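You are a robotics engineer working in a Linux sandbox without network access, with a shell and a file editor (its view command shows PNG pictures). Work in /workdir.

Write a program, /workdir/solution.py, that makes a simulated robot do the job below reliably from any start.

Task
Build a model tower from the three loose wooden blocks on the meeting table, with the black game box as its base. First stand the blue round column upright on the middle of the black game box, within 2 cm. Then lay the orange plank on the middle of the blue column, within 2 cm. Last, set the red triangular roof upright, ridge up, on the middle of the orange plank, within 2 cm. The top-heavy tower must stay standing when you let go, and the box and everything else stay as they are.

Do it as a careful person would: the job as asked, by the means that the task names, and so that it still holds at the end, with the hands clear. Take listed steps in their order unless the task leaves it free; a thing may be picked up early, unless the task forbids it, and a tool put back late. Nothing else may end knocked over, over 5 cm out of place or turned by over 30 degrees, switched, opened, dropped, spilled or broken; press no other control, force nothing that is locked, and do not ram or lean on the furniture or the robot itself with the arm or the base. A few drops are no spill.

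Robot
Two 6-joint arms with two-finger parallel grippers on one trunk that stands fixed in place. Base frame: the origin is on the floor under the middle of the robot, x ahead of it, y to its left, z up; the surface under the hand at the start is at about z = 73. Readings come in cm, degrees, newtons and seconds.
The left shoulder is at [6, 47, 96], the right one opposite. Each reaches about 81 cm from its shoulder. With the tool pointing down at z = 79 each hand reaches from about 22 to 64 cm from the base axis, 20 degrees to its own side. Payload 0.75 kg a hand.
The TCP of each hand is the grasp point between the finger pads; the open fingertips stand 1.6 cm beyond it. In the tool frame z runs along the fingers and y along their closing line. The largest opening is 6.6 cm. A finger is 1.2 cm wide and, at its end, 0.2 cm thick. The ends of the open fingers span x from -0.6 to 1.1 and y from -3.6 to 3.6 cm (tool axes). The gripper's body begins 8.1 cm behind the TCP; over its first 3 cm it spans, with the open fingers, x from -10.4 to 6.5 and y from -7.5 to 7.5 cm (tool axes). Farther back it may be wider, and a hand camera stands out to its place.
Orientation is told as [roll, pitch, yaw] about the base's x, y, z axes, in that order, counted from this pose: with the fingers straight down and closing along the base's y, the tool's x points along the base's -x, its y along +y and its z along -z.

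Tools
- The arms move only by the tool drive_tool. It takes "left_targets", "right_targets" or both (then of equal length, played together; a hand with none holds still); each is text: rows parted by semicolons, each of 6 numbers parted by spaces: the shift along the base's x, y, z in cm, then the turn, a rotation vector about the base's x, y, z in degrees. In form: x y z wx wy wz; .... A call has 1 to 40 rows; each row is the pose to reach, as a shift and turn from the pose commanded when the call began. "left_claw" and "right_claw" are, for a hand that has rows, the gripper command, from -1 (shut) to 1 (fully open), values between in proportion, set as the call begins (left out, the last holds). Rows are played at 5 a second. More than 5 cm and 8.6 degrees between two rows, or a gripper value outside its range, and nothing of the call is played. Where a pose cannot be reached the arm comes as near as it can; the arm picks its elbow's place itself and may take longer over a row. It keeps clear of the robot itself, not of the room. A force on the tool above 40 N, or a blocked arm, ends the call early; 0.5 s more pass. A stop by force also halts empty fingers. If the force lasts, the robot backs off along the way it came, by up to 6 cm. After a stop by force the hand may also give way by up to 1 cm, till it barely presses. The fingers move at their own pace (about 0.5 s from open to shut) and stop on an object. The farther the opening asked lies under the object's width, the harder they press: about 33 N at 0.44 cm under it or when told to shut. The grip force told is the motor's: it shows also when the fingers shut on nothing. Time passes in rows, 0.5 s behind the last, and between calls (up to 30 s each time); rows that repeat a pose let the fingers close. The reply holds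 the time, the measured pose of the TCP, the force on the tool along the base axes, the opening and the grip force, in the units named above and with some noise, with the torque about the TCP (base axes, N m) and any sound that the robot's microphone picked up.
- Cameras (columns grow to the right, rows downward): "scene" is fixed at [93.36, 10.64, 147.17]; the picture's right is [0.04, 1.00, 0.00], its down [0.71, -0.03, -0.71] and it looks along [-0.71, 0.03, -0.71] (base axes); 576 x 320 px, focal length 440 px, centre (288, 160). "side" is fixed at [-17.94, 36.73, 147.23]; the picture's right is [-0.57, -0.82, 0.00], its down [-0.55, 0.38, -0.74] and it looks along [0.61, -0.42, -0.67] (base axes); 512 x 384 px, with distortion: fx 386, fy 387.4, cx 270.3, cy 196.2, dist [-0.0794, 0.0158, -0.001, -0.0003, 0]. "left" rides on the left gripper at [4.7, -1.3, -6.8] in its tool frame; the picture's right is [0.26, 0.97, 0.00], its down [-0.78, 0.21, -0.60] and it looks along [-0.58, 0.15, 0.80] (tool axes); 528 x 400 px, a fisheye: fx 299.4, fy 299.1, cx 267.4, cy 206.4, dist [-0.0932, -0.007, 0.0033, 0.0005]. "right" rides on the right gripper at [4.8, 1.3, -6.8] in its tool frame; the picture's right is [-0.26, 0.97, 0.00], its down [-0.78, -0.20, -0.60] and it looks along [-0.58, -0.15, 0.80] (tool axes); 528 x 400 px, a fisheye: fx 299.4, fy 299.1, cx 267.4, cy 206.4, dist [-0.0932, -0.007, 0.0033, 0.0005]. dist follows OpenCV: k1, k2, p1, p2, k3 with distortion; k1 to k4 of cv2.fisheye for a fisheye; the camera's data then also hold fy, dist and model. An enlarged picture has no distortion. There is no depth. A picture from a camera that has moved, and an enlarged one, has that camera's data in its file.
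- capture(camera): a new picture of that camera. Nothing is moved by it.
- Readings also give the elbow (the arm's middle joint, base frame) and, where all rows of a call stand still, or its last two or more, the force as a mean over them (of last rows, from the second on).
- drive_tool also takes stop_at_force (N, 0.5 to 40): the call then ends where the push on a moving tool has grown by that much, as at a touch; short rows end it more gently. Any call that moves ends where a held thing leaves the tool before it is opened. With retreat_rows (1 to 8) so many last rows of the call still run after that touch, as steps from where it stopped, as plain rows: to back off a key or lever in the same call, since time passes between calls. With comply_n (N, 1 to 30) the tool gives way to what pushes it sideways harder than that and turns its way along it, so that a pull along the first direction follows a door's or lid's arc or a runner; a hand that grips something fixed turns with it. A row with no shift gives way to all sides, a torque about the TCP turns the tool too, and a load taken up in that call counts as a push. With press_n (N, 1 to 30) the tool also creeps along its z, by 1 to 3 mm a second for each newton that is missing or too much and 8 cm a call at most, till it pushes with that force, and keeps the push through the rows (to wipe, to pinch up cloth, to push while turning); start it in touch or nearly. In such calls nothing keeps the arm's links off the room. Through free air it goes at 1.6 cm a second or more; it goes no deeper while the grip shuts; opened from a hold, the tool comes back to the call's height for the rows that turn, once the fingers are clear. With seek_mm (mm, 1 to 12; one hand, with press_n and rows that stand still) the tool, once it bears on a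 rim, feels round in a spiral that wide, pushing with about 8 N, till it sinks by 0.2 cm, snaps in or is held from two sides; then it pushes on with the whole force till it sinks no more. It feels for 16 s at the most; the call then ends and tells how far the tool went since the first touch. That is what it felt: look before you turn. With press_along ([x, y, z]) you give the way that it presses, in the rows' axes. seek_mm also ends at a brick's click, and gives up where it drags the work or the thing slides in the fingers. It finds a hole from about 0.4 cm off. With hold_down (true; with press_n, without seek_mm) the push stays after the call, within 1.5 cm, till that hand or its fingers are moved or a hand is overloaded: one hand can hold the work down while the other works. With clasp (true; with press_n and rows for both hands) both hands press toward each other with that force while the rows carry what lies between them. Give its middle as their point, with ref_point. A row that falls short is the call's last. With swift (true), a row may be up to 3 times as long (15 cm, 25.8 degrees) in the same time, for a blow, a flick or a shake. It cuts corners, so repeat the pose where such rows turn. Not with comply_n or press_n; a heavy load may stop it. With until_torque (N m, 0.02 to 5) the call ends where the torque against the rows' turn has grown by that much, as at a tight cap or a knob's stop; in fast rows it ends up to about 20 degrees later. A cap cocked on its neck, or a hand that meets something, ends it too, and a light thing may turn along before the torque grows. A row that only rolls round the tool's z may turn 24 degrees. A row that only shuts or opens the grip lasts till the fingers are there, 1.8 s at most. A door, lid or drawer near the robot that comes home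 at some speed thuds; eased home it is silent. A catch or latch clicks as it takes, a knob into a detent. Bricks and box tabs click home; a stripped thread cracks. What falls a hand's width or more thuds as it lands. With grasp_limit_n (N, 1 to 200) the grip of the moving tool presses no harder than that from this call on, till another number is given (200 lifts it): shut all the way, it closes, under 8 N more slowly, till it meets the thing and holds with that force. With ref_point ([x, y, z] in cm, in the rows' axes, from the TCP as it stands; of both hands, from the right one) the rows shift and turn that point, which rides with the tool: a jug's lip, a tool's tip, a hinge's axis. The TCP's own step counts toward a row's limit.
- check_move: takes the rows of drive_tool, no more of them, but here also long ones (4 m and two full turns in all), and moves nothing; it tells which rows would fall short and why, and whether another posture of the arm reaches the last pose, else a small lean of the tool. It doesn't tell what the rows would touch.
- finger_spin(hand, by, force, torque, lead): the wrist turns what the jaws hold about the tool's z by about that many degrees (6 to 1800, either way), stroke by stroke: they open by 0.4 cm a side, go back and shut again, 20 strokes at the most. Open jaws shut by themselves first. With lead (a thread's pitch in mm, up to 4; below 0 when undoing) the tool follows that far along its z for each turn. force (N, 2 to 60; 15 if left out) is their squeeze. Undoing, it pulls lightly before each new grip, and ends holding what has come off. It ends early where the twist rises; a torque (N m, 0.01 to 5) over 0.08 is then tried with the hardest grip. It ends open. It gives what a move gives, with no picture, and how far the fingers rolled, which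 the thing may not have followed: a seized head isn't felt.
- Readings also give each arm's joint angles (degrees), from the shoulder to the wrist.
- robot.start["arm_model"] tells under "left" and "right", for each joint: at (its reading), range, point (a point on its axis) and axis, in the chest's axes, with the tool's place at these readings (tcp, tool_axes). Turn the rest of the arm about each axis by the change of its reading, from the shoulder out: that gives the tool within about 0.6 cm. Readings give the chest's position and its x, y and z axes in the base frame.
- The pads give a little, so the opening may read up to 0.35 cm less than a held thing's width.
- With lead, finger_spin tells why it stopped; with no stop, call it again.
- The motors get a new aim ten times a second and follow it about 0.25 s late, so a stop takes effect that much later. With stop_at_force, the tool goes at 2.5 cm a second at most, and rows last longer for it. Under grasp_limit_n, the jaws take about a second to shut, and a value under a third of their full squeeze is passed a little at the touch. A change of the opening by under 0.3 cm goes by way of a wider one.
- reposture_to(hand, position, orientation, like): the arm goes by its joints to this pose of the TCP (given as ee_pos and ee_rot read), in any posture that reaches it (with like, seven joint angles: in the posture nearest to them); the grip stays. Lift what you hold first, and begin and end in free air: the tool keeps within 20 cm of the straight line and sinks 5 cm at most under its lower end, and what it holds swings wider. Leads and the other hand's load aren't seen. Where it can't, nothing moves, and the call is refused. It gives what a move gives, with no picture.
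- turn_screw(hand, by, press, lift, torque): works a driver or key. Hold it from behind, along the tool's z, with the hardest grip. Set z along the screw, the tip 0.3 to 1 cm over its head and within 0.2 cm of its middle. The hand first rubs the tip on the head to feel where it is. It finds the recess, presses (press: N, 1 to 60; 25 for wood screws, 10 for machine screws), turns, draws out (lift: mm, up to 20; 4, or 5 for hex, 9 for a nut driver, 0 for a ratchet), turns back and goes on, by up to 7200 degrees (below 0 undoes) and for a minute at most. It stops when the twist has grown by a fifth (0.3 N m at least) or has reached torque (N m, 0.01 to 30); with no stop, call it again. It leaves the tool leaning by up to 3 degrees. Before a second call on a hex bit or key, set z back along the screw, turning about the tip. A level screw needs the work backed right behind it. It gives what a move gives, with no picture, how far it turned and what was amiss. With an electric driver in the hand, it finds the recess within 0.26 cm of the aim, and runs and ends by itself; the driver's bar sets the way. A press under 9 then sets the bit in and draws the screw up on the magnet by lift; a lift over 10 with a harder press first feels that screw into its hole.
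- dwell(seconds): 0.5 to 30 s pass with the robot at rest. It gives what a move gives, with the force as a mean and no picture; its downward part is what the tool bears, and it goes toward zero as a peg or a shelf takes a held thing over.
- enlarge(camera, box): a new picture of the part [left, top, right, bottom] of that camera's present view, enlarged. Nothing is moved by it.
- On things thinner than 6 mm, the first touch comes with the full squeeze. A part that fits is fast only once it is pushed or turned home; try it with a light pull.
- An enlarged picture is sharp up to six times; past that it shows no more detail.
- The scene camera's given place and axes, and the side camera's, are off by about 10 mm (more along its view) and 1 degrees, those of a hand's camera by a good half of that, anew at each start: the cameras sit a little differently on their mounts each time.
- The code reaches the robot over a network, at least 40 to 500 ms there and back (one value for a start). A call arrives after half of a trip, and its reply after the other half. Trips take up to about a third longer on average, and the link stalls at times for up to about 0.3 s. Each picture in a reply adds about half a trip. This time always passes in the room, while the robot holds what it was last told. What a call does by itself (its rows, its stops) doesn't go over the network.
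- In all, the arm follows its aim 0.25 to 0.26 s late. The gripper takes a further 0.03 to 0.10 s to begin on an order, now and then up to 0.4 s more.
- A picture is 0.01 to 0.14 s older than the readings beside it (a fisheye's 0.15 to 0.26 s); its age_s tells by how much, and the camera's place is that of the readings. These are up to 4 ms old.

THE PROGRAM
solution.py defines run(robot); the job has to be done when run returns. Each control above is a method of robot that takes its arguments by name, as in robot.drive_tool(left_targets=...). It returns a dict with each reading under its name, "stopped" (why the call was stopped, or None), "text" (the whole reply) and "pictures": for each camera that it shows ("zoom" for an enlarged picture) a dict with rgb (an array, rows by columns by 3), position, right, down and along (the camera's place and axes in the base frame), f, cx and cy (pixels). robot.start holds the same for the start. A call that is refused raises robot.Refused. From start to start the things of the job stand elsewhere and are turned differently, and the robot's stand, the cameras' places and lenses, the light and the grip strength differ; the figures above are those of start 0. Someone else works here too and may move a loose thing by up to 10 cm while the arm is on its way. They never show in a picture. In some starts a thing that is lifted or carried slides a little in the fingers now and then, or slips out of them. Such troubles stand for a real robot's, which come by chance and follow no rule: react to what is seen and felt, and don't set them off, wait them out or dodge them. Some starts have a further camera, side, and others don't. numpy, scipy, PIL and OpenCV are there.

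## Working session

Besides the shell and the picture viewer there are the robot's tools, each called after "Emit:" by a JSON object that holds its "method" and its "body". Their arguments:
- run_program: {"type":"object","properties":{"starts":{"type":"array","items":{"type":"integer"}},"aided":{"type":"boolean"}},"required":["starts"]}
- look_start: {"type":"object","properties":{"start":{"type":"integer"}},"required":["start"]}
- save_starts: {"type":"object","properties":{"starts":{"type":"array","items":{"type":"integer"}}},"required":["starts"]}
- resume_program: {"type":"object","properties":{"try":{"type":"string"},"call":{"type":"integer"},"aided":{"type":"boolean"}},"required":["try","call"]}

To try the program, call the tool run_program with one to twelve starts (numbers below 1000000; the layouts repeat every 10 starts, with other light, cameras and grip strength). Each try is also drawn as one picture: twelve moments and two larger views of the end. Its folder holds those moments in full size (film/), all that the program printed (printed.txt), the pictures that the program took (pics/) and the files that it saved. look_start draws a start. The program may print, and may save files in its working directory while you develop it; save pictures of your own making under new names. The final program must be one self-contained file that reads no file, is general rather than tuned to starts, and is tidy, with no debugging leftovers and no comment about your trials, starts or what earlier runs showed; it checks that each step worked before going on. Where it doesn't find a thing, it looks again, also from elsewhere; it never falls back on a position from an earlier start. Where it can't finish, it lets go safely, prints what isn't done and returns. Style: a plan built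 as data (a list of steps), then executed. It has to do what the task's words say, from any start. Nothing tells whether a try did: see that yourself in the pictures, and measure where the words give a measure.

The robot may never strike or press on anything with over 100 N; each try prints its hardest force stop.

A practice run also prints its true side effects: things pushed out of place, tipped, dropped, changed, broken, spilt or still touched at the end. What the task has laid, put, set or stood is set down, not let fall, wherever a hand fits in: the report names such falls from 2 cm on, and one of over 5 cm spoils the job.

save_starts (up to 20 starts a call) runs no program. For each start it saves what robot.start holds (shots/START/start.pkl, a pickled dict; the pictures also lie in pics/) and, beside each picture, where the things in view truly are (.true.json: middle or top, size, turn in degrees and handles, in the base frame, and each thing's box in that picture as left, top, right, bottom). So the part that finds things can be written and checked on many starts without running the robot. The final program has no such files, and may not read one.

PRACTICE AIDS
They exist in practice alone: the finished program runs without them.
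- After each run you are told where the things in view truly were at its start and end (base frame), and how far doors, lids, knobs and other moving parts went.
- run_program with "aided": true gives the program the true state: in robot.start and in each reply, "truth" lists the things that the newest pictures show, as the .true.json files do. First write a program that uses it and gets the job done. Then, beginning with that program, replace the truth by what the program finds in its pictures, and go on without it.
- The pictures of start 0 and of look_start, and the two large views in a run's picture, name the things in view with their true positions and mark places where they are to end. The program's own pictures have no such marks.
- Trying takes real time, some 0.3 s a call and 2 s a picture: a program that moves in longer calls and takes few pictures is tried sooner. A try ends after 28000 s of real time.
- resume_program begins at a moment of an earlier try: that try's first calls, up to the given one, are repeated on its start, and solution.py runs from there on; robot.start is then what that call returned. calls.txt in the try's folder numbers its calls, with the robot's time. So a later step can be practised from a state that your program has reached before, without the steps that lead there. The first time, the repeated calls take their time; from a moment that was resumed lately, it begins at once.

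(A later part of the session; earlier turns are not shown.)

```bash
cd /workdir && ls && md5sum final_v7_backup.txt solution.py && cat mk.sh && wc -l src/*.py
```

```text
a.txt
all_src.py
all_src5.py
b.txt
cams.pkl
cand.pkl
dev.py
dev5.py
dev_lid.py
ed.py
final_v5_backup.txt
final_v6_backup.txt
final_v7_backup.txt
held.pkl
held.sh
lib_dev.py
mk.sh
mk_held.py
o2.txt
pics
rooms0.pkl
rooms106.pkl
rooms20.pkl
rooms30.pkl
rooms_new0.pkl
runs
shots
solution.py
src
src_v0
src_v1
src_v2
src_v3
src_v4
src_v5
src_v6
src_v7
start0
t_a.py
t_al.py
t_b.py
t_blk.py
t_blk2.py
t_blk3.py
t_calls.py
t_col.py
t_err.py
t_find.py
t_fing.py
t_held.py
t_held2.py
t_held_seq.py
t_held_show.py
t_insp.py
t_joint.py
t_lead.py
t_lead2.py
t_lid.py
t_load.py
t_looks.py
t_map.py
t_mc.py
t_mc2.py
t_mc3.py
t_mc4.py
t_mc5.py
t_merit.py
t_merit2.py
t_park.py
t_plan.py
t_plan5.py
t_plate.py
t_room.py
t_route.py
t_show.py
t_sl.py
t_start.py
t_start_noside.py
t_tab.py
t_tab2.py
t_tmp.py
t_touch.py
t_tumble.py
t_wall.py
t_wall2.py
t_wood.py
view
8a5b404696fcfd17da9edf4a1cbb1c9b  final_v7_backup.txt
786abe2a92ad0764640e281129029957  solution.py
#!/bin/bash
cd /workdir; if [ "$1" = final ]; then cat src/p[0-9]*.py > solution.py; else cat src/p[0-9]*.py src/rec.py > solution.py; fi; python -c "import solution" && wc -l solution.py
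    31 src/base0.py
    34 src/exp1.py
    17 src/exp_grips.py
    16 src/exp_resume.py
    30 src/exp_slide.py
    40 src/exp_swing.py
    20 src/exp_swing2.py
    13 src/force_slide.py
    31 src/mess.py
     5 src/noside.py
   248 src/p1_geom.py
   229 src/p2_lid.py
    48 src/p3_fingers.py
   277 src/p4_blocks.py
    64 src/p5_room.py
   258 src/p6_arm.py
   250 src/p7_plan.py
   423 src/p8_job.py
    80 src/rec.py
  2114 total
```

```bash
cd /workdir && cat src/p6_arm.py
```

```text
# ---------------------------------------------------------------- the arms

PINCH = np.array([0.35, 0.0, 1.1])      # where the fingertips grip, in the tool frame
WRIST = np.array([0.0, 0.0, -20.0])
ARM_LENGTH = 60.6                       # from the shoulder to the wrist
MOST_STRETCH = 59.5                     # how much of that length is used
FULLY_OPEN = 6.6
SAG = 2.0                               # how far the tool trails below its command when it rises
STAND_OFF = pose([1.5, 0, -8.0])        # from a grip to where the hand looks at it, in the tool frame
HAND_BODY = np.vstack([cuboid((-3.5, 0, 3.5), np.linspace(-7.5, 7.5, 6), (-12, -8.1)),
                       cuboid((-10.4, -7), (-3, 0, 3), (-14, -11, -8.1)),
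                       cuboid((3.5, 6.2), (-3, 0, 3), (-10, -6.7)),
                       cuboid((-3.5, 3.5), (-3.5, 0, 3.5), (-23, -19, -15.5))])
OPEN_FINGERS = np.linspace(cuboid((-0.14, 0.36, 0.87), (-3.6, -3.3, 3.3, 3.6), (1.63,)),
                           cuboid((-2.8, 0, 2.6), (-6.5, -4.1, 4.1, 6.5), (-5.5,)), 9).reshape(-1, 3)


def posture(shoulder, poses):
    """For poses of a tool: the arm's stretch, its angles and points of the forearm.

    The angles are the wrist's three, and the upper arm's over the level.
    """
    wrist, fingers = apply(poses, WRIST), poses[..., :3, 2]
    line, stretch = unit(wrist - shoulder), norm(wrist - shoulder)
    level = unit(np.cross(UP, line))
    bend = np.arccos(np.minimum(stretch / ARM_LENGTH, 1))[..., None]
    forearm = line * np.cos(bend) + np.cross(level, line) * np.sin(bend)
    hinge = unit(np.cross(forearm, fingers))
    angles = (angle_about(forearm, level, hinge), angle_about(hinge, forearm, fingers),
              angle_about(fingers, hinge, poses[..., :3, 1]), 90 - tilt_of(line) + np.degrees(bend[..., 0]))
    points = [wrist - back * forearm + 3 * (side * level - UP) for back in (5, 10, 15) for side in (-1, 1)]
    return stretch, angles, np.stack(points, -2)


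def within_reach(shoulder, tools, stretch):
    """The poses, drawn toward the shoulder where they would stretch the arm farther than this."""
    line = apply(tools, WRIST) - shoulder
    pulled = tools.copy()
    pulled[:, :2, 3] -= np.maximum(0, norm(line) - stretch)[:, None] * unit(line[:, :2])
    return pulled


def hand_pose(pinch, yaw, lean):
    """The tool's pose with the fingertips at a point, facing `yaw` and leaning forward by `lean`."""
    return pose(pinch, rot([0, 0, yaw]) @ rot([0, -lean, 0]) @ FINGERS_DOWN) @ pose(-PINCH)


def blend(start, end, shares, anchor=PINCH, spin=0.0):
    """Poses between two poses; the anchor goes straight, and `spin` adds a full turn either way."""
    yaw = wrap(bearing(end[:3, 1]) - bearing(start[:3, 1])) + spin
    rest = turn_of(rot([0, 0, -yaw]) @ end[:3, :3] @ start[:3, :3].T)
    shares = np.asarray(shares, float)[:, None]
    axes = rot(shares * yaw * UP) @ rot(shares * rest) @ start[:3, :3]
    return pose((1 - shares) * apply(start, anchor) + shares * apply(end, anchor), axes) @ pose(-anchor)


def paced(path, stride, turn):
    """The path in even steps, no longer than `stride` cm and `turn` degrees."""
    steps = np.array([step_between(*pair) for pair in zip(path, path[1:])])
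    ticks = np.r_[0, np.cumsum(np.maximum(norm(steps[:, :3]) / stride, norm(steps[:, 3:]) / turn) + 1e-6)]
    count = int(np.ceil(ticks[-1]))
    places = np.interp(np.linspace(0, ticks[-1], count + 1), ticks, np.arange(len(path)))
    starts = np.minimum(places.astype(int), len(steps) - 1)
    return np.array([moved(path[start], steps[start] * share)
                     for start, share in zip(starts, places - starts)])


class Errors:
    """How a tool lies against its reading: by a lasting part, and one that changes with the posture."""

    LASTING = (0.6, 0.6, 0.3, 2.0, 2.3, 1.2, 4.0)   # a shift; turns about the arm's axes and the tool's z
    PASSING = (0.4, 0.4, 0.35, 1.1, 1.1, 1.1)
    MEMORY = 40.0                                   # the way over which the passing part is forgotten

    def __init__(self, shoulder):
        self.shoulder = shoulder
        self.unknown = doubt_of(self.LASTING + self.PASSING)
        self.values, self.covariance = np.zeros(len(self.unknown)), self.unknown

    def step(self, tool):
        return self._effect(tool) @ self.values

    def doubt(self, tool):
        return self._effect(tool) @ self.covariance @ self._effect(tool).T

    def learn(self, tool, correction, doubt):
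        """Takes in a correction of the tool's pose, and the doubt that remains after it."""
        gain = self.covariance @ self._effect(tool).T @ np.linalg.inv(self.doubt(tool))
        self.values = self.values + gain @ correction
        self.covariance = self.covariance + gain @ (doubt - self.doubt(tool)) @ gain.T

    def fade(self, step):
        """Allows for a move of the tool."""
        way = 0.5 + norm(step[:3]) + 0.3 * norm(step[3:])
        kept = np.repeat([1, np.exp(-way / self.MEMORY)], [len(self.LASTING), len(self.PASSING)])
        self.values = kept * self.values
        self.covariance = np.outer(kept, kept) * self.covariance + (1 - kept ** 2) * self.unknown

    def _effect(self, tool):
        ahead = unit((apply(tool, WRIST) - self.shoulder) * [1, 1, 0])
        axes = np.array([ahead, np.cross(UP, ahead), UP, tool[:3, 2]])
        turns = np.hstack([np.radians(np.cross(axes, 12 * tool[:3, 2])), axes])
        return np.hstack([np.eye(6, 3), turns.T, np.eye(6)])


class Hand:
    """One arm with its gripper and camera. Its poses are true ones, as far as pictures have told."""

    def __init__(self, robot, side):
        self.robot, self.side = robot, side
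        self.sign = 1 if side == "left" else -1
        self.shoulder = np.array([6.0, 47.0 * self.sign, 96.0])
        self.errors = Errors(self.shoulder)
        self.lead = np.zeros(6)         # of the command against the reading
        self.load = None                # the block that it holds
        self.hold = None                # that block's pose in the tool frame
        self.parked = False
        self.reading = np.eye(4)
        self._read(robot.start)
        self.last_view = None
        self.mount = None
        self.mounts = []                # the camera's place as judged from pictures of the open fingers

    @property
    def pose(self):
        return moved(self.reading, self.errors.step(self.reading))

    @property
    def command(self):
        return moved(self.reading, self.lead)

    @property
    def doubt(self):
        return self.errors.doubt(self.reading)

    @property
    def play(self):
        """How far the tool may lie beside where it is believed to."""
        return np.sqrt(np.trace(self.doubt[:2, :2]))

    def learn(self, view):
        """Takes in where a view of its camera has shown the tool to be."""
        correction = step_between(self.reading, view.carrier) - self.errors.step(self.reading)
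        self.errors.learn(self.reading, correction, view.doubt)

    def calibrate(self, picture):
        told = inverse(self.reading) @ told_pose(picture)
        mount, support = fit_mount(picture, told, self.opening)
        self.mounts.append((step_between(told, mount), support ** 8))
        steps, weights = zip(*self.mounts)
        self.mount = moved(told, np.average(steps, 0, np.add(weights, 1e-6)))

    def capture(self):
        self._read(self.robot.dwell(seconds=0.5))
        self._check_load()
        return self.robot.capture(camera=self.side)["pictures"][self.side]

    def view(self, picture, screens):
        view = self.last_view = View(picture, self.pose, self.doubt, self.mount)
        view.screens, view.held = screens, (self.load, self.hold) if self.load else None
        Fingers(self.opening).cover(view)
        return view

    def follow(self, path):
        """Moves along a path through free air, and comes to rest on or a little above its end."""
        pace = (1.6, 5.0) if self.load else (2.5, 7.0)
        path = paced(path, *pace)
        leads = np.outer(np.linspace(1, 0, len(path)), self.lead * [1, 1, 0, 1, 1, 1]) + [0, 0, SAG, 0, 0, 0]
        aims = np.array([moved(self._as_read(frame), lead) for frame, lead in zip(path, leads)])
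        aims = paced([self.command, *within_reach(self.shoulder, aims, MOST_STRETCH)], *pace)
        for first in range(1, len(aims), 24):
            self._drive([step_between(self.command, aim) for aim in aims[first:first + 24]])

    def ease(self, goal, stride=1.0, tolerance=0.15, tries=3):
        """Closes in on a pose in short steps, each corrected by the readings, unless it has sunk past it."""
        count = int(np.ceil(norm(apply(goal, PINCH) - apply(self.pose, PINCH)) / stride + 1e-6))
        shares = np.minimum(np.arange(count + tries) + 1, count) / count
        for index, stage in enumerate(blend(self.pose, goal, shares)):
            miss = step_between(self.reading, self._as_read(stage))
            if index >= count and (miss[2] > 0.3 or norm(miss[:3]) < tolerance and norm(miss[3:]) < 1.2):
                break
            rows = int(max(norm(miss[:3]) / 1.0, norm(miss[3:]) / 3.0)) + 1
            self._drive([miss * (row + 1) / rows for row in range(rows)])
            if norm(self.lead[:2]) > 1.5 or self.lead[2] < -1.8:
                self._drive(np.outer([0.5, 1], -self.lead))
                self.lead = np.zeros(6)
                raise Blocked(self, "it lags by more than the joints' friction explains")

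    def touch_down(self, gap, patience=1.0):
        """Sinks till the held block is felt to rest, and says whether it does.

        Friction holds the arm up as well, so before the gap is closed the command has to go on
        in vain by as much as `patience`.
        """
        floor, pressed = self.reading[2, 3] - gap, 0.0
        while self.reading[2, 3] > floor - 1.4:
            height = self.reading[2, 3]
            step = np.clip(height - floor - 0.1, 0.2, 0.4)
            self._drive([np.r_[-step * UP, 0, 0, 0]])
            sunk = height - self.reading[2, 3]
            pressed = pressed + step - sunk if sunk < step / 2 else 0.0
            if pressed > (patience if self.reading[2, 3] > floor + 0.15 else 0.1):
                if pressed > 0.45:
                    self._drive([np.r_[(pressed - 0.2) * UP, 0, 0, 0]])
                return True
        return False

    def back_off(self):
        self.follow(np.array([self.pose, self.pose @ STAND_OFF]))

    def shut(self):
        self._drive(np.zeros((5, 6)), claw=-1)

    def take_up(self, block, frame):
        """Notes that it holds a block that lay in this pose; the fingers have squared and centred it."""
        hold = inverse(self.pose) @ frame
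        across = hold[:3, 1] * np.sign(hold[1, 1] or 1)
        turn = unit(np.cross(across, [0, 1, 0])) * np.degrees(np.arccos(min(across[1], 1)))
        middle = apply(hold, block.middle) * [1, 0, 1]
        self.load, self.hold = block, pose(middle, rot(turn) @ hold[:3, :3]) @ pose(-block.middle)

    def release(self):
        self.load = self.hold = None
        self._drive(np.zeros((4, 6)), claw=1)

    def _as_read(self, true_pose):
        return moved(true_pose, -self.errors.step(true_pose))

    def _drive(self, rows, claw=None):
        aim = moved(self.command, rows[-1])
        text = "; ".join(" ".join(f"{value:.3f}" for value in row) for row in rows)
        order = {f"{self.side}_targets": text}
        if claw is not None:
            order[f"{self.side}_claw"] = claw
        self.parked = False
        try:
            reply = self.robot.drive_tool(**order)
        except self.robot.Refused as refusal:
            raise Trouble(f"a move was refused: {refusal}") from refusal
        self._read(reply)
        miss, cut_short = step_between(self.reading, aim), "out of reach" in reply["text"]
        self.lead = np.zeros(6) if reply["stopped"] or cut_short else miss
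        self._check_load()
        if reply["stopped"] or norm(miss[:3]) + 0.2 * norm(miss[3:]) > (2.5 if cut_short else 6):
            raise Blocked(self, reply["stopped"] or "it fell short of its path")

    def _check_load(self):
        if self.load and self.opening < 1.5:
            lost, self.load, self.hold = self.load, None, None
            raise Dropped(lost, self.pose[:3, 3])

    def _read(self, reply):
        turn = Rotation.from_euler("xyz", reply[f"{self.side}_ee_rot"], degrees=True).as_matrix()
        before, self.reading = self.reading, pose(reply[f"{self.side}_ee_pos"], turn @ FINGERS_DOWN)
        self.errors.fade(step_between(before, self.reading))
        self.opening = float(reply[f"{self.side}_grip_width"])
```

```bash
cd /workdir && cat src/p8_job.py
```

```text
# ---------------------------------------------------------------- looking

CAMERA_SLACK = (0.7, 0.7, 0.7, 0.6, 0.6, 0.6)       # of a fixed camera's told place
FIT_SLACK = (0.15, 0.15, 0.15, 0.5, 0.5, 0.5)       # between fits of different things in one picture
HOLD_SLACK = np.array([0.8, 0.3, 0.8, 4.0, 15.0, 10.0])
# how a held block may have slid ahead and down, and swung between the fingers; the plainest first
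SLIPS = sorted(product((0, -0.9, 0.9), (0, 0.9, 1.8, 2.7, -0.9), (0, -20, 20, -40, 40)), key=np.count_nonzero)


class Scene:
    """What is known of the things on the table, and the ways to look at them."""

    def __init__(self, robot, hands):
        self.robot, self.hands = robot, hands
        self.poses = {PLATE: np.eye(4)}     # of all that is known and in no hand
        self.room = Room()
        self.cameras = {name: (told_pose(picture), doubt_of(CAMERA_SLACK))
                        for name, picture in robot.start["pictures"].items() if name not in ("left", "right")}
        self.clues = {block: Clues() for block in LOOSE}

    def survey(self, pictures=None):
        """Looks for the box and the blocks with all cameras."""
        views = self._fixed_views(pictures)
        for hand in self.hands:
            picture = pictures[hand.side] if pictures else hand.capture()
            if len(hand.mounts) < 3 and hand.opening > FULLY_OPEN - 0.2:
                hand.calibrate(picture)
            views[hand.side] = hand.view(picture, self.poses)
        self._locate_box(views)
        if BOX not in self.poses:
            return
        for hand in self.hands:
            hand.learn(views[hand.side])
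        steady = [copy(view) for view in views.values()]
        for view in steady:
            view.doubt = doubt_of(FIRM)
        for block in reversed(LOOSE):
            if not any(hand.load is block for hand in self.hands) and not self.bears_load(block):
                believed = self.poses.pop(block, None)
                tops = [self.top_of(base) for base in (COLUMN, PLANK) if base in self.poses]
                frame = find_block(steady, block, self.poses[BOX], tops, believed, self.clues[block])
                if frame is not None:
                    self.poses[block] = frame
        for view in views.values():
            self.room.add(view)

    def look(self, hand):
        """A view of a hand's camera, which also tells how the hand lies and how it holds its load."""
        picture = hand.capture()
        if hand.load:
            self._find_load(hand, picture)
        view = hand.view(picture, self.poses)
        in_view = len(LID.edges(view, self.poses[BOX], 3).points)
        aligned = align(view, self.poses[BOX]) if in_view >= 30 else None
        if aligned is None and in_view >= 80:
            aligned = self._locate_box({**self._fixed_views(), hand.side: view})[hand.side]
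        hand.learn(aligned or view)
        return aligned or view

    def inspect(self, hand, block):
        """Takes a close look at a block, and says whether it lies about where it was believed to."""
        view = self.look(hand)
        view.doubt = view.doubt + doubt_of(FIT_SLACK)
        believed = self.poses[block]
        sighting = sight(view, block, [believed], 0.7)
        if sighting.credit < 0.7:
            turns = [0] if block.stands_round(believed) else [0, -12, 12, -24, 24]
            wider = sight(view, block, [moved(believed, [0, 0, 0, 0, 0, turn]) for turn in turns], 2.8)
            sighting = max(sighting, wider, key=lambda each: each.credit)
        if sighting.credit < 0.45:
            return False
        self.poses[block], self.clues[block].last_place = sighting.pose, sighting.pose[:3, 3]
        hand.learn(sighting.view)
        return True

    def top_of(self, block):
        """The middle of a block's top."""
        frame = self.poses[block]
        return np.r_[apply(frame, block.middle)[:2], apply(frame, block.corners)[:, 2].max()]

    def offset(self, block, base):
        """How far a block stands from the middle of a base; infinite unless it is upright on it."""
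        if block not in self.poses or base not in self.poses:
            return np.inf
        miss = self.poses[block][:3, 3] - self.top_of(base)
        upright = tilt_of(self.poses[block][:3, 2]) < 10 and abs(miss[2]) < 0.5
        return norm(miss[:2]) if upright else np.inf

    def bears_load(self, block):
        return any(self.offset(other, block) < 3 for other in LOOSE)

    def _fixed_views(self, pictures=None):
        views = {name: View((pictures or self.robot.capture(camera=name)["pictures"])[name], *camera)
                 for name, camera in self.cameras.items()}
        for view in views.values():
            view.screens = self.poses
        return views

    def _locate_box(self, views):
        """Takes the box to be where the surest views show it, and corrects the views' places by it."""
        believed = self.poses.get(BOX)
        lids = {name: lid for name, view in views.items() if (lid := find_lid(view, believed))}
        if lids:
            first = next(iter(lids.values())).pose
            weights = [1 / np.trace(lid.doubt[:2, :2]) for lid in lids.values()]
            steps = [step_between(first, lid.pose) for lid in lids.values()]
            seen, margin = moved(first, np.average(steps, 0, weights)), 0.7 + 4 / np.sqrt(sum(weights))
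            if believed is None:
                self.poses[BOX] = seen
            elif norm(apply(seen, BOX.corners) - apply(believed, BOX.corners)).max() > margin:
                print("The box has been moved.")
                for block, frame in self.poses.items():
                    if block is not PLATE and frame[2, 3] > LID_Z - 0.5:
                        self.poses[block] = seen @ inverse(believed) @ frame
        for name, view in views.items() if BOX in self.poses else ():
            lid = lids.get(name)
            start = self.poses[BOX] @ inverse(lid.pose) @ lid.view.carrier if lid else None
            views[name] = align(view, self.poses[BOX], start) or view
        self.cameras = {name: (views[name].carrier, views[name].doubt) for name in self.cameras}
        return views

    def _find_load(self, hand, picture):
        """Fits the held block, which may have slid or swung between the fingers."""
        block, view = hand.load, View(picture, np.eye(4), mount=hand.mount)
        Fingers(hand.opening).cover(view)
        view.screens = {BOX: inverse(hand.pose) @ self.poses[BOX]}
        believed = hand.hold @ pose(block.middle)

        def merit(result):
            change = step_between(believed, result.pose)
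            surprise = min(12, 8 * norm(change[:3]) + 0.5 * norm(change[3:]))
            return 100 * result.found / (result.sought + 20) - surprise

        best = fit(view, Centred(block), believed, HOLD_SLACK / 8, narrowing(8))
        down = -hand.pose[2, :3] * [1, 0, 1]
        for ahead, drop, swing in SLIPS:
            slide = ahead * np.cross([0, 1, 0], down) + drop * down
            start = pose(PINCH + slide, rot([0, swing, 0])) @ pose(-PINCH) @ believed
            best = max(best, fit(view, Centred(block), start, HOLD_SLACK, narrowing(30, 6)), key=merit)
            if best.support > 0.85:
                break
        if best.support < 0.4:
            raise Trouble(f"the {block.name} can't be made out between the fingers")
        hand.hold = best.pose @ pose(-block.middle)


class Centred:
    """A block with its frame in its middle."""

    def __init__(self, block):
        self.block = block

    def edges(self, view, frame, reach):
        return self.block.edges(view, frame @ pose(-self.block.middle), reach)


# ---------------------------------------------------------------- the job

@dataclass(frozen=True)
class Step:
    text: str
    block: Block
    base: Block


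PLAN = [Step("stand the blue column on the middle of the black game box", COLUMN, BOX),
        Step("lay the orange plank on the middle of the blue column", PLANK, COLUMN),
        Step("set the red roof, ridge up, on the middle of the orange plank", ROOF, PLANK)]
MOST_ACTIONS = 100
# where a hand looks from when a thing isn't found: fingertips, facing and lean, as for the left hand
LOOKOUTS = [((33, 20, 99), -25, 0), ((33, 14, 97), -70, -25),
            ((36, 26, 99), 15, -15), ((42, 14, 97), -20, 20)]


class Builder:
    """Carries out the steps of a plan."""

    def __init__(self, robot, plan):
        self.plan = plan
        self.hands = [Hand(robot, "left"), Hand(robot, "right")]
        self.scene = Scene(robot, self.hands)
        self.poses = self.scene.poses
        self.planner = Planner(self.hands, self.poses, self.scene.room)
        self.setbacks = 0                   # troubles since the last grip
        self.look_due = False               # whether all has to be looked over before the next grip
        self.scene.survey(robot.start["pictures"])

    def work(self):
        """Acts till all steps are seen to be done, or till it is of no more use."""
        troubles = Counter()
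        for _ in range(MOST_ACTIONS):
            steps = self.open_steps()
            if not steps and not self.look_due:
                return
            try:
                self.act(steps[0] if steps else None)
            except Trouble as trouble:
                print(f"Trouble: {trouble}.")
                kind = str(trouble).split(":")[0]
                troubles[kind] += 1
                if isinstance(trouble, Dropped):
                    self.scene.clues[trouble.block].last_place = trouble.place
                if isinstance(trouble, Blocked):
                    self.planner.bumps.append(trouble.tool)
                if troubles[kind] == trouble.most_repeats:
                    return
                self.setbacks, self.look_due = self.setbacks + 1, True
                self.planner.unrest = 3.0 * (troubles[kind] - 1) / trouble.most_repeats

    def finish(self):
        """Lets go safely of whatever is still held, and takes the hands away."""
        for hand in self.hands:
            with suppress(Trouble):
                self.let_go(hand)
        with suppress(Trouble):
            self.withdraw()

    def open_steps(self):
        """The steps from the first on whose block does not stand well on its base."""
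        for index, step in enumerate(self.plan):
            if self.scene.offset(step.block, step.base) > (1.6 if self.scene.bears_load(step.block) else 1.0):
                return self.plan[index:]
        return []

    def act(self, step):
        """Does the next thing toward a step: it sets a block down, looks round, or fetches a block."""
        hand = next((hand for hand in self.hands if hand.load), None)
        if hand:
            if hand.load is not step.block or self.setbacks >= 3 or not self.stack(hand, step.base):
                self.let_go(hand)
        elif self.look_due:
            self.look_round()
        elif BOX not in self.poses or step.block not in self.poses:
            self.seek(step.block if BOX in self.poses else BOX)
        elif stray := self._stray(step):
            self.fetch(stray, None)
        else:
            self.fetch(step.block, step.base)

    def look_round(self):
        self.withdraw()
        self.scene.survey()
        self.look_due = False

    def seek(self, thing):
        """Looks for a thing from ever more places."""
        for ((x, y, z), yaw, lean), hand in product(LOOKOUTS, self.hands):
            goal = hand_pose([x, y * hand.sign, z], yaw * hand.sign, lean)
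            if BOX not in self.poses or self.planner.cost(hand, goal[None])[0] < 2:
                self.travel(hand, goal)
                self.scene.survey()
            if thing in self.poses:
                return
        raise Hopeless(f"the {thing.name} is nowhere to be seen")

    def fetch(self, block, base):
        """Takes a block up for its base, or brings it into a pose from which that can be done."""
        leg = self.planner.next_leg(block, base)
        if self.reach(leg):
            {"carry": self.carry, "swing": self.swing, "tip over": self.tip_over}[leg.deed](leg)

    def reach(self, leg):
        """Brings the open fingers round a block; False if it lies so that a new plan is needed."""
        hand, block = leg.hand, leg.block
        planned = self.poses[block]
        self.travel(hand, planned @ leg.grip @ STAND_OFF)
        for turn, height in enumerate((3.0, 0.0, 0.0, 0.0)):
            found = self.scene.inspect(hand, block)
            change = step_between(planned, self.poses[block])
            if not found or norm(change[:3]) > 2.5 or norm(change[3:]) > 15:
                if turn:
                    hand.back_off()
                if found:
                    return False
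                self.scene.clues[block].decoys.append(self.poses[block][:3, 3])
                raise Trouble(f"the {block.name} is not where it was seen")
            goal = moved(self.poses[block] @ leg.grip, height * UP)
            if not height and norm(apply(goal, PINCH) - apply(hand.pose, PINCH)) < 0.35:
                break
            hand.ease(goal)
        return True

    def carry(self, leg):
        """Grips a block, checks by the opening and by a look that it is held, and takes it to its spot."""
        hand, block = leg.hand, leg.block
        hand.shut()
        if not block.width - 0.7 < hand.opening < 6.2:
            hand.release()
            hand.back_off()
            raise Trouble(f"the fingers did not close on the {block.name}")
        hand.take_up(block, self.poses.pop(block))
        self.setbacks = 0
        self.scene.look(hand)
        if leg.spot is not None:
            self.put_on_table(hand, block.alike(leg.spot))

    def swing(self, leg):
        """Pushes one end of a block round with the finger that is next to it, and checks that it turned."""
        hand, block = leg.hand, leg.block
        frame, self.poses[block] = self.poses[block], leg.spot
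        for shift in leg.stroke[1:]:
            hand.ease(moved(frame @ leg.grip, shift), tries=0)
        hand.back_off()
        self.look_round()
        if block in self.poses and abs(self.poses[block][:3, 0] @ frame[:3, 1]) < 0.2:
            raise Trouble(f"the {block.name} did not swing round")

    def tip_over(self, leg):
        """Pushes the top of a block with the finger that is next to it, till it settles on its foot."""
        hand, block = leg.hand, leg.block
        frame = self.poses.pop(block)
        beyond = apply(inverse(frame) @ hand.pose, PINCH)[2] - block.height / 2
        hand.follow(np.array([hand.pose, moved(hand.pose, 4.0 * np.sign(beyond) * frame[:3, 2] + 1.5 * UP)]))
        hand.back_off()
        self.look_round()
        if block in self.poses and block.on_side(self.poses[block]):
            raise Trouble(f"the {block.name} did not tip over")

    def stack(self, hand, base):
        """Sets the held block on the middle of a base; False if the hand can't get there."""
        frame = self.planner.best_place(hand, *self.planner.places(hand.load, base))
        if frame is None:
            return False
        stood = self.poses[base]
        if base is not BOX:
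            self.travel(hand, self.planner.vantage(hand, base, moved(frame @ inverse(hand.hold), HOVER * UP)))
            if not self.scene.inspect(hand, base):
                self.scene.survey()
            if base not in self.poses or norm((self.poses[base] - stood)[:3, 3]) > 0.5 + hand.play:
                raise Trouble(f"the {base.name} is no longer where it was put")
            self.poses[base] = stood
        self.put(hand, base, inverse(stood) @ frame)
        self.look_due |= not self.open_steps()
        return True

    def put_on_table(self, hand, frames, frame_cost=0.0):
        frame = self.planner.best_place(hand, frames, frame_cost)
        if frame is None:
            raise Trouble(f"there is no place to put the {hand.load.name} down")
        self.put(hand, PLATE, frame)

    def let_go(self, hand):
        """Puts a hand's load on a free spot of the table; failing that, on whatever is under it."""
        if hand.load:
            with suppress(Trouble):
                self.put_on_table(hand, *self.planner.aside(hand.load, hand.pose[:3, 3]))
        if hand.load:
            self.look_due = True
            gap = apply(hand.pose @ hand.hold, hand.load.corners)[:, 2].min() - TABLE_Z
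            if not hand.touch_down(gap, 3.2):
                hand.follow(np.array([hand.pose, moved(hand.pose, 2 * HOVER * UP)]))
                raise Trouble(f"there is nothing under the {hand.load.name}")
            hand.release()
            hand.back_off()

    def put(self, hand, base, place):
        """Sets the held block down in a pose that is given in the frame of a base, and checks on it."""
        block = hand.load
        self.travel(hand, moved(self.poses[base] @ place @ inverse(hand.hold), HOVER * UP))
        gap = self._steer(hand, base, place)
        if gap is None or not hand.touch_down(gap):
            hand.follow(np.array([hand.pose, moved(hand.pose, HOVER * UP)]))
            raise Trouble(f"the {block.name} could not be brought onto its place")
        landed, level = hand.pose @ hand.hold, apply(self.poses[base] @ place, block.corners)[:, 2].min()
        self.poses[block] = block.settled(landed, level)
        hand.release()
        hand.back_off()
        self.look_due |= not self.scene.inspect(hand, block)

    def _steer(self, hand, base, place):
        """Brings the held block close over its place, and tells the gap left; None if that fails."""
        block = hand.load
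        for turn in range(7):
            self.scene.look(hand)
            frame, now = self.poses[base] @ place, hand.pose @ hand.hold
            miss = norm((apply(frame, block.middle) - apply(now, block.middle))[:2])
            gap = apply(now, block.corners)[:, 2].min() - apply(frame, block.corners)[:, 2].min()
            tilt = tilt_of(now[:3, :3] @ frame[2, :3])
            unsure = turn == 0 and base is not PLATE and hand.play > 0.55
            if unsure or miss > 3 or tilt > 15 or (gap < 0.2 and miss > 0.6):
                return None
            if gap < 0.9 and (gap < 0.2 or miss < 0.25 + 0.05 * turn and tilt < 2 + 0.5 * turn):
                return gap
            height = 1.5 if gap > 2.2 or miss > 1 or tilt > 6 else min(gap, 0.6)
            hand.ease(moved(frame @ inverse(hand.hold), height * UP))
        return None

    def _stray(self, step):
        """The topmost of the blocks of later steps that lie in the way of the tower."""
        later = [each.block for each in self.plan[self.plan.index(step) + 1:] if each.block in self.poses]
        strays = [block for block in later if norm(self.poses[block][:2, 3] - self.poses[BOX][:2, 3]) < 8
                  or self.scene.offset(block, step.block) < 3]
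        return max(strays, key=lambda block: self.scene.top_of(block)[2], default=None)

    def travel(self, hand, goal):
        for other in self.hands:
            if other is not hand:
                self.park(other)
        hand.follow(self.planner.route(hand, goal))

    def park(self, hand):
        if not hand.parked and not hand.load:
            if hand.opening < FULLY_OPEN - 0.3:
                hand.release()
            stands = np.array([hand_pose([25, y * hand.sign, 101], -55 * hand.sign, 0) for y in (38, 34, 30)])
            stand = stands[np.argmin(self.planner.cost(hand, stands) + [0, 0.5, 1])]
            hand.follow(self.planner.route(hand, stand))
            hand.parked = True

    def withdraw(self):
        for hand in self.hands:
            self.park(hand)


def run(robot):
    builder = Builder(robot, PLAN)
    try:
        builder.work()
    except (ArithmeticError, LookupError, ValueError) as error:
        print(f"Trouble: {error!r}.")
    builder.finish()
    for step in builder.open_steps():
        print(f"Not done: {step.text}.")
```

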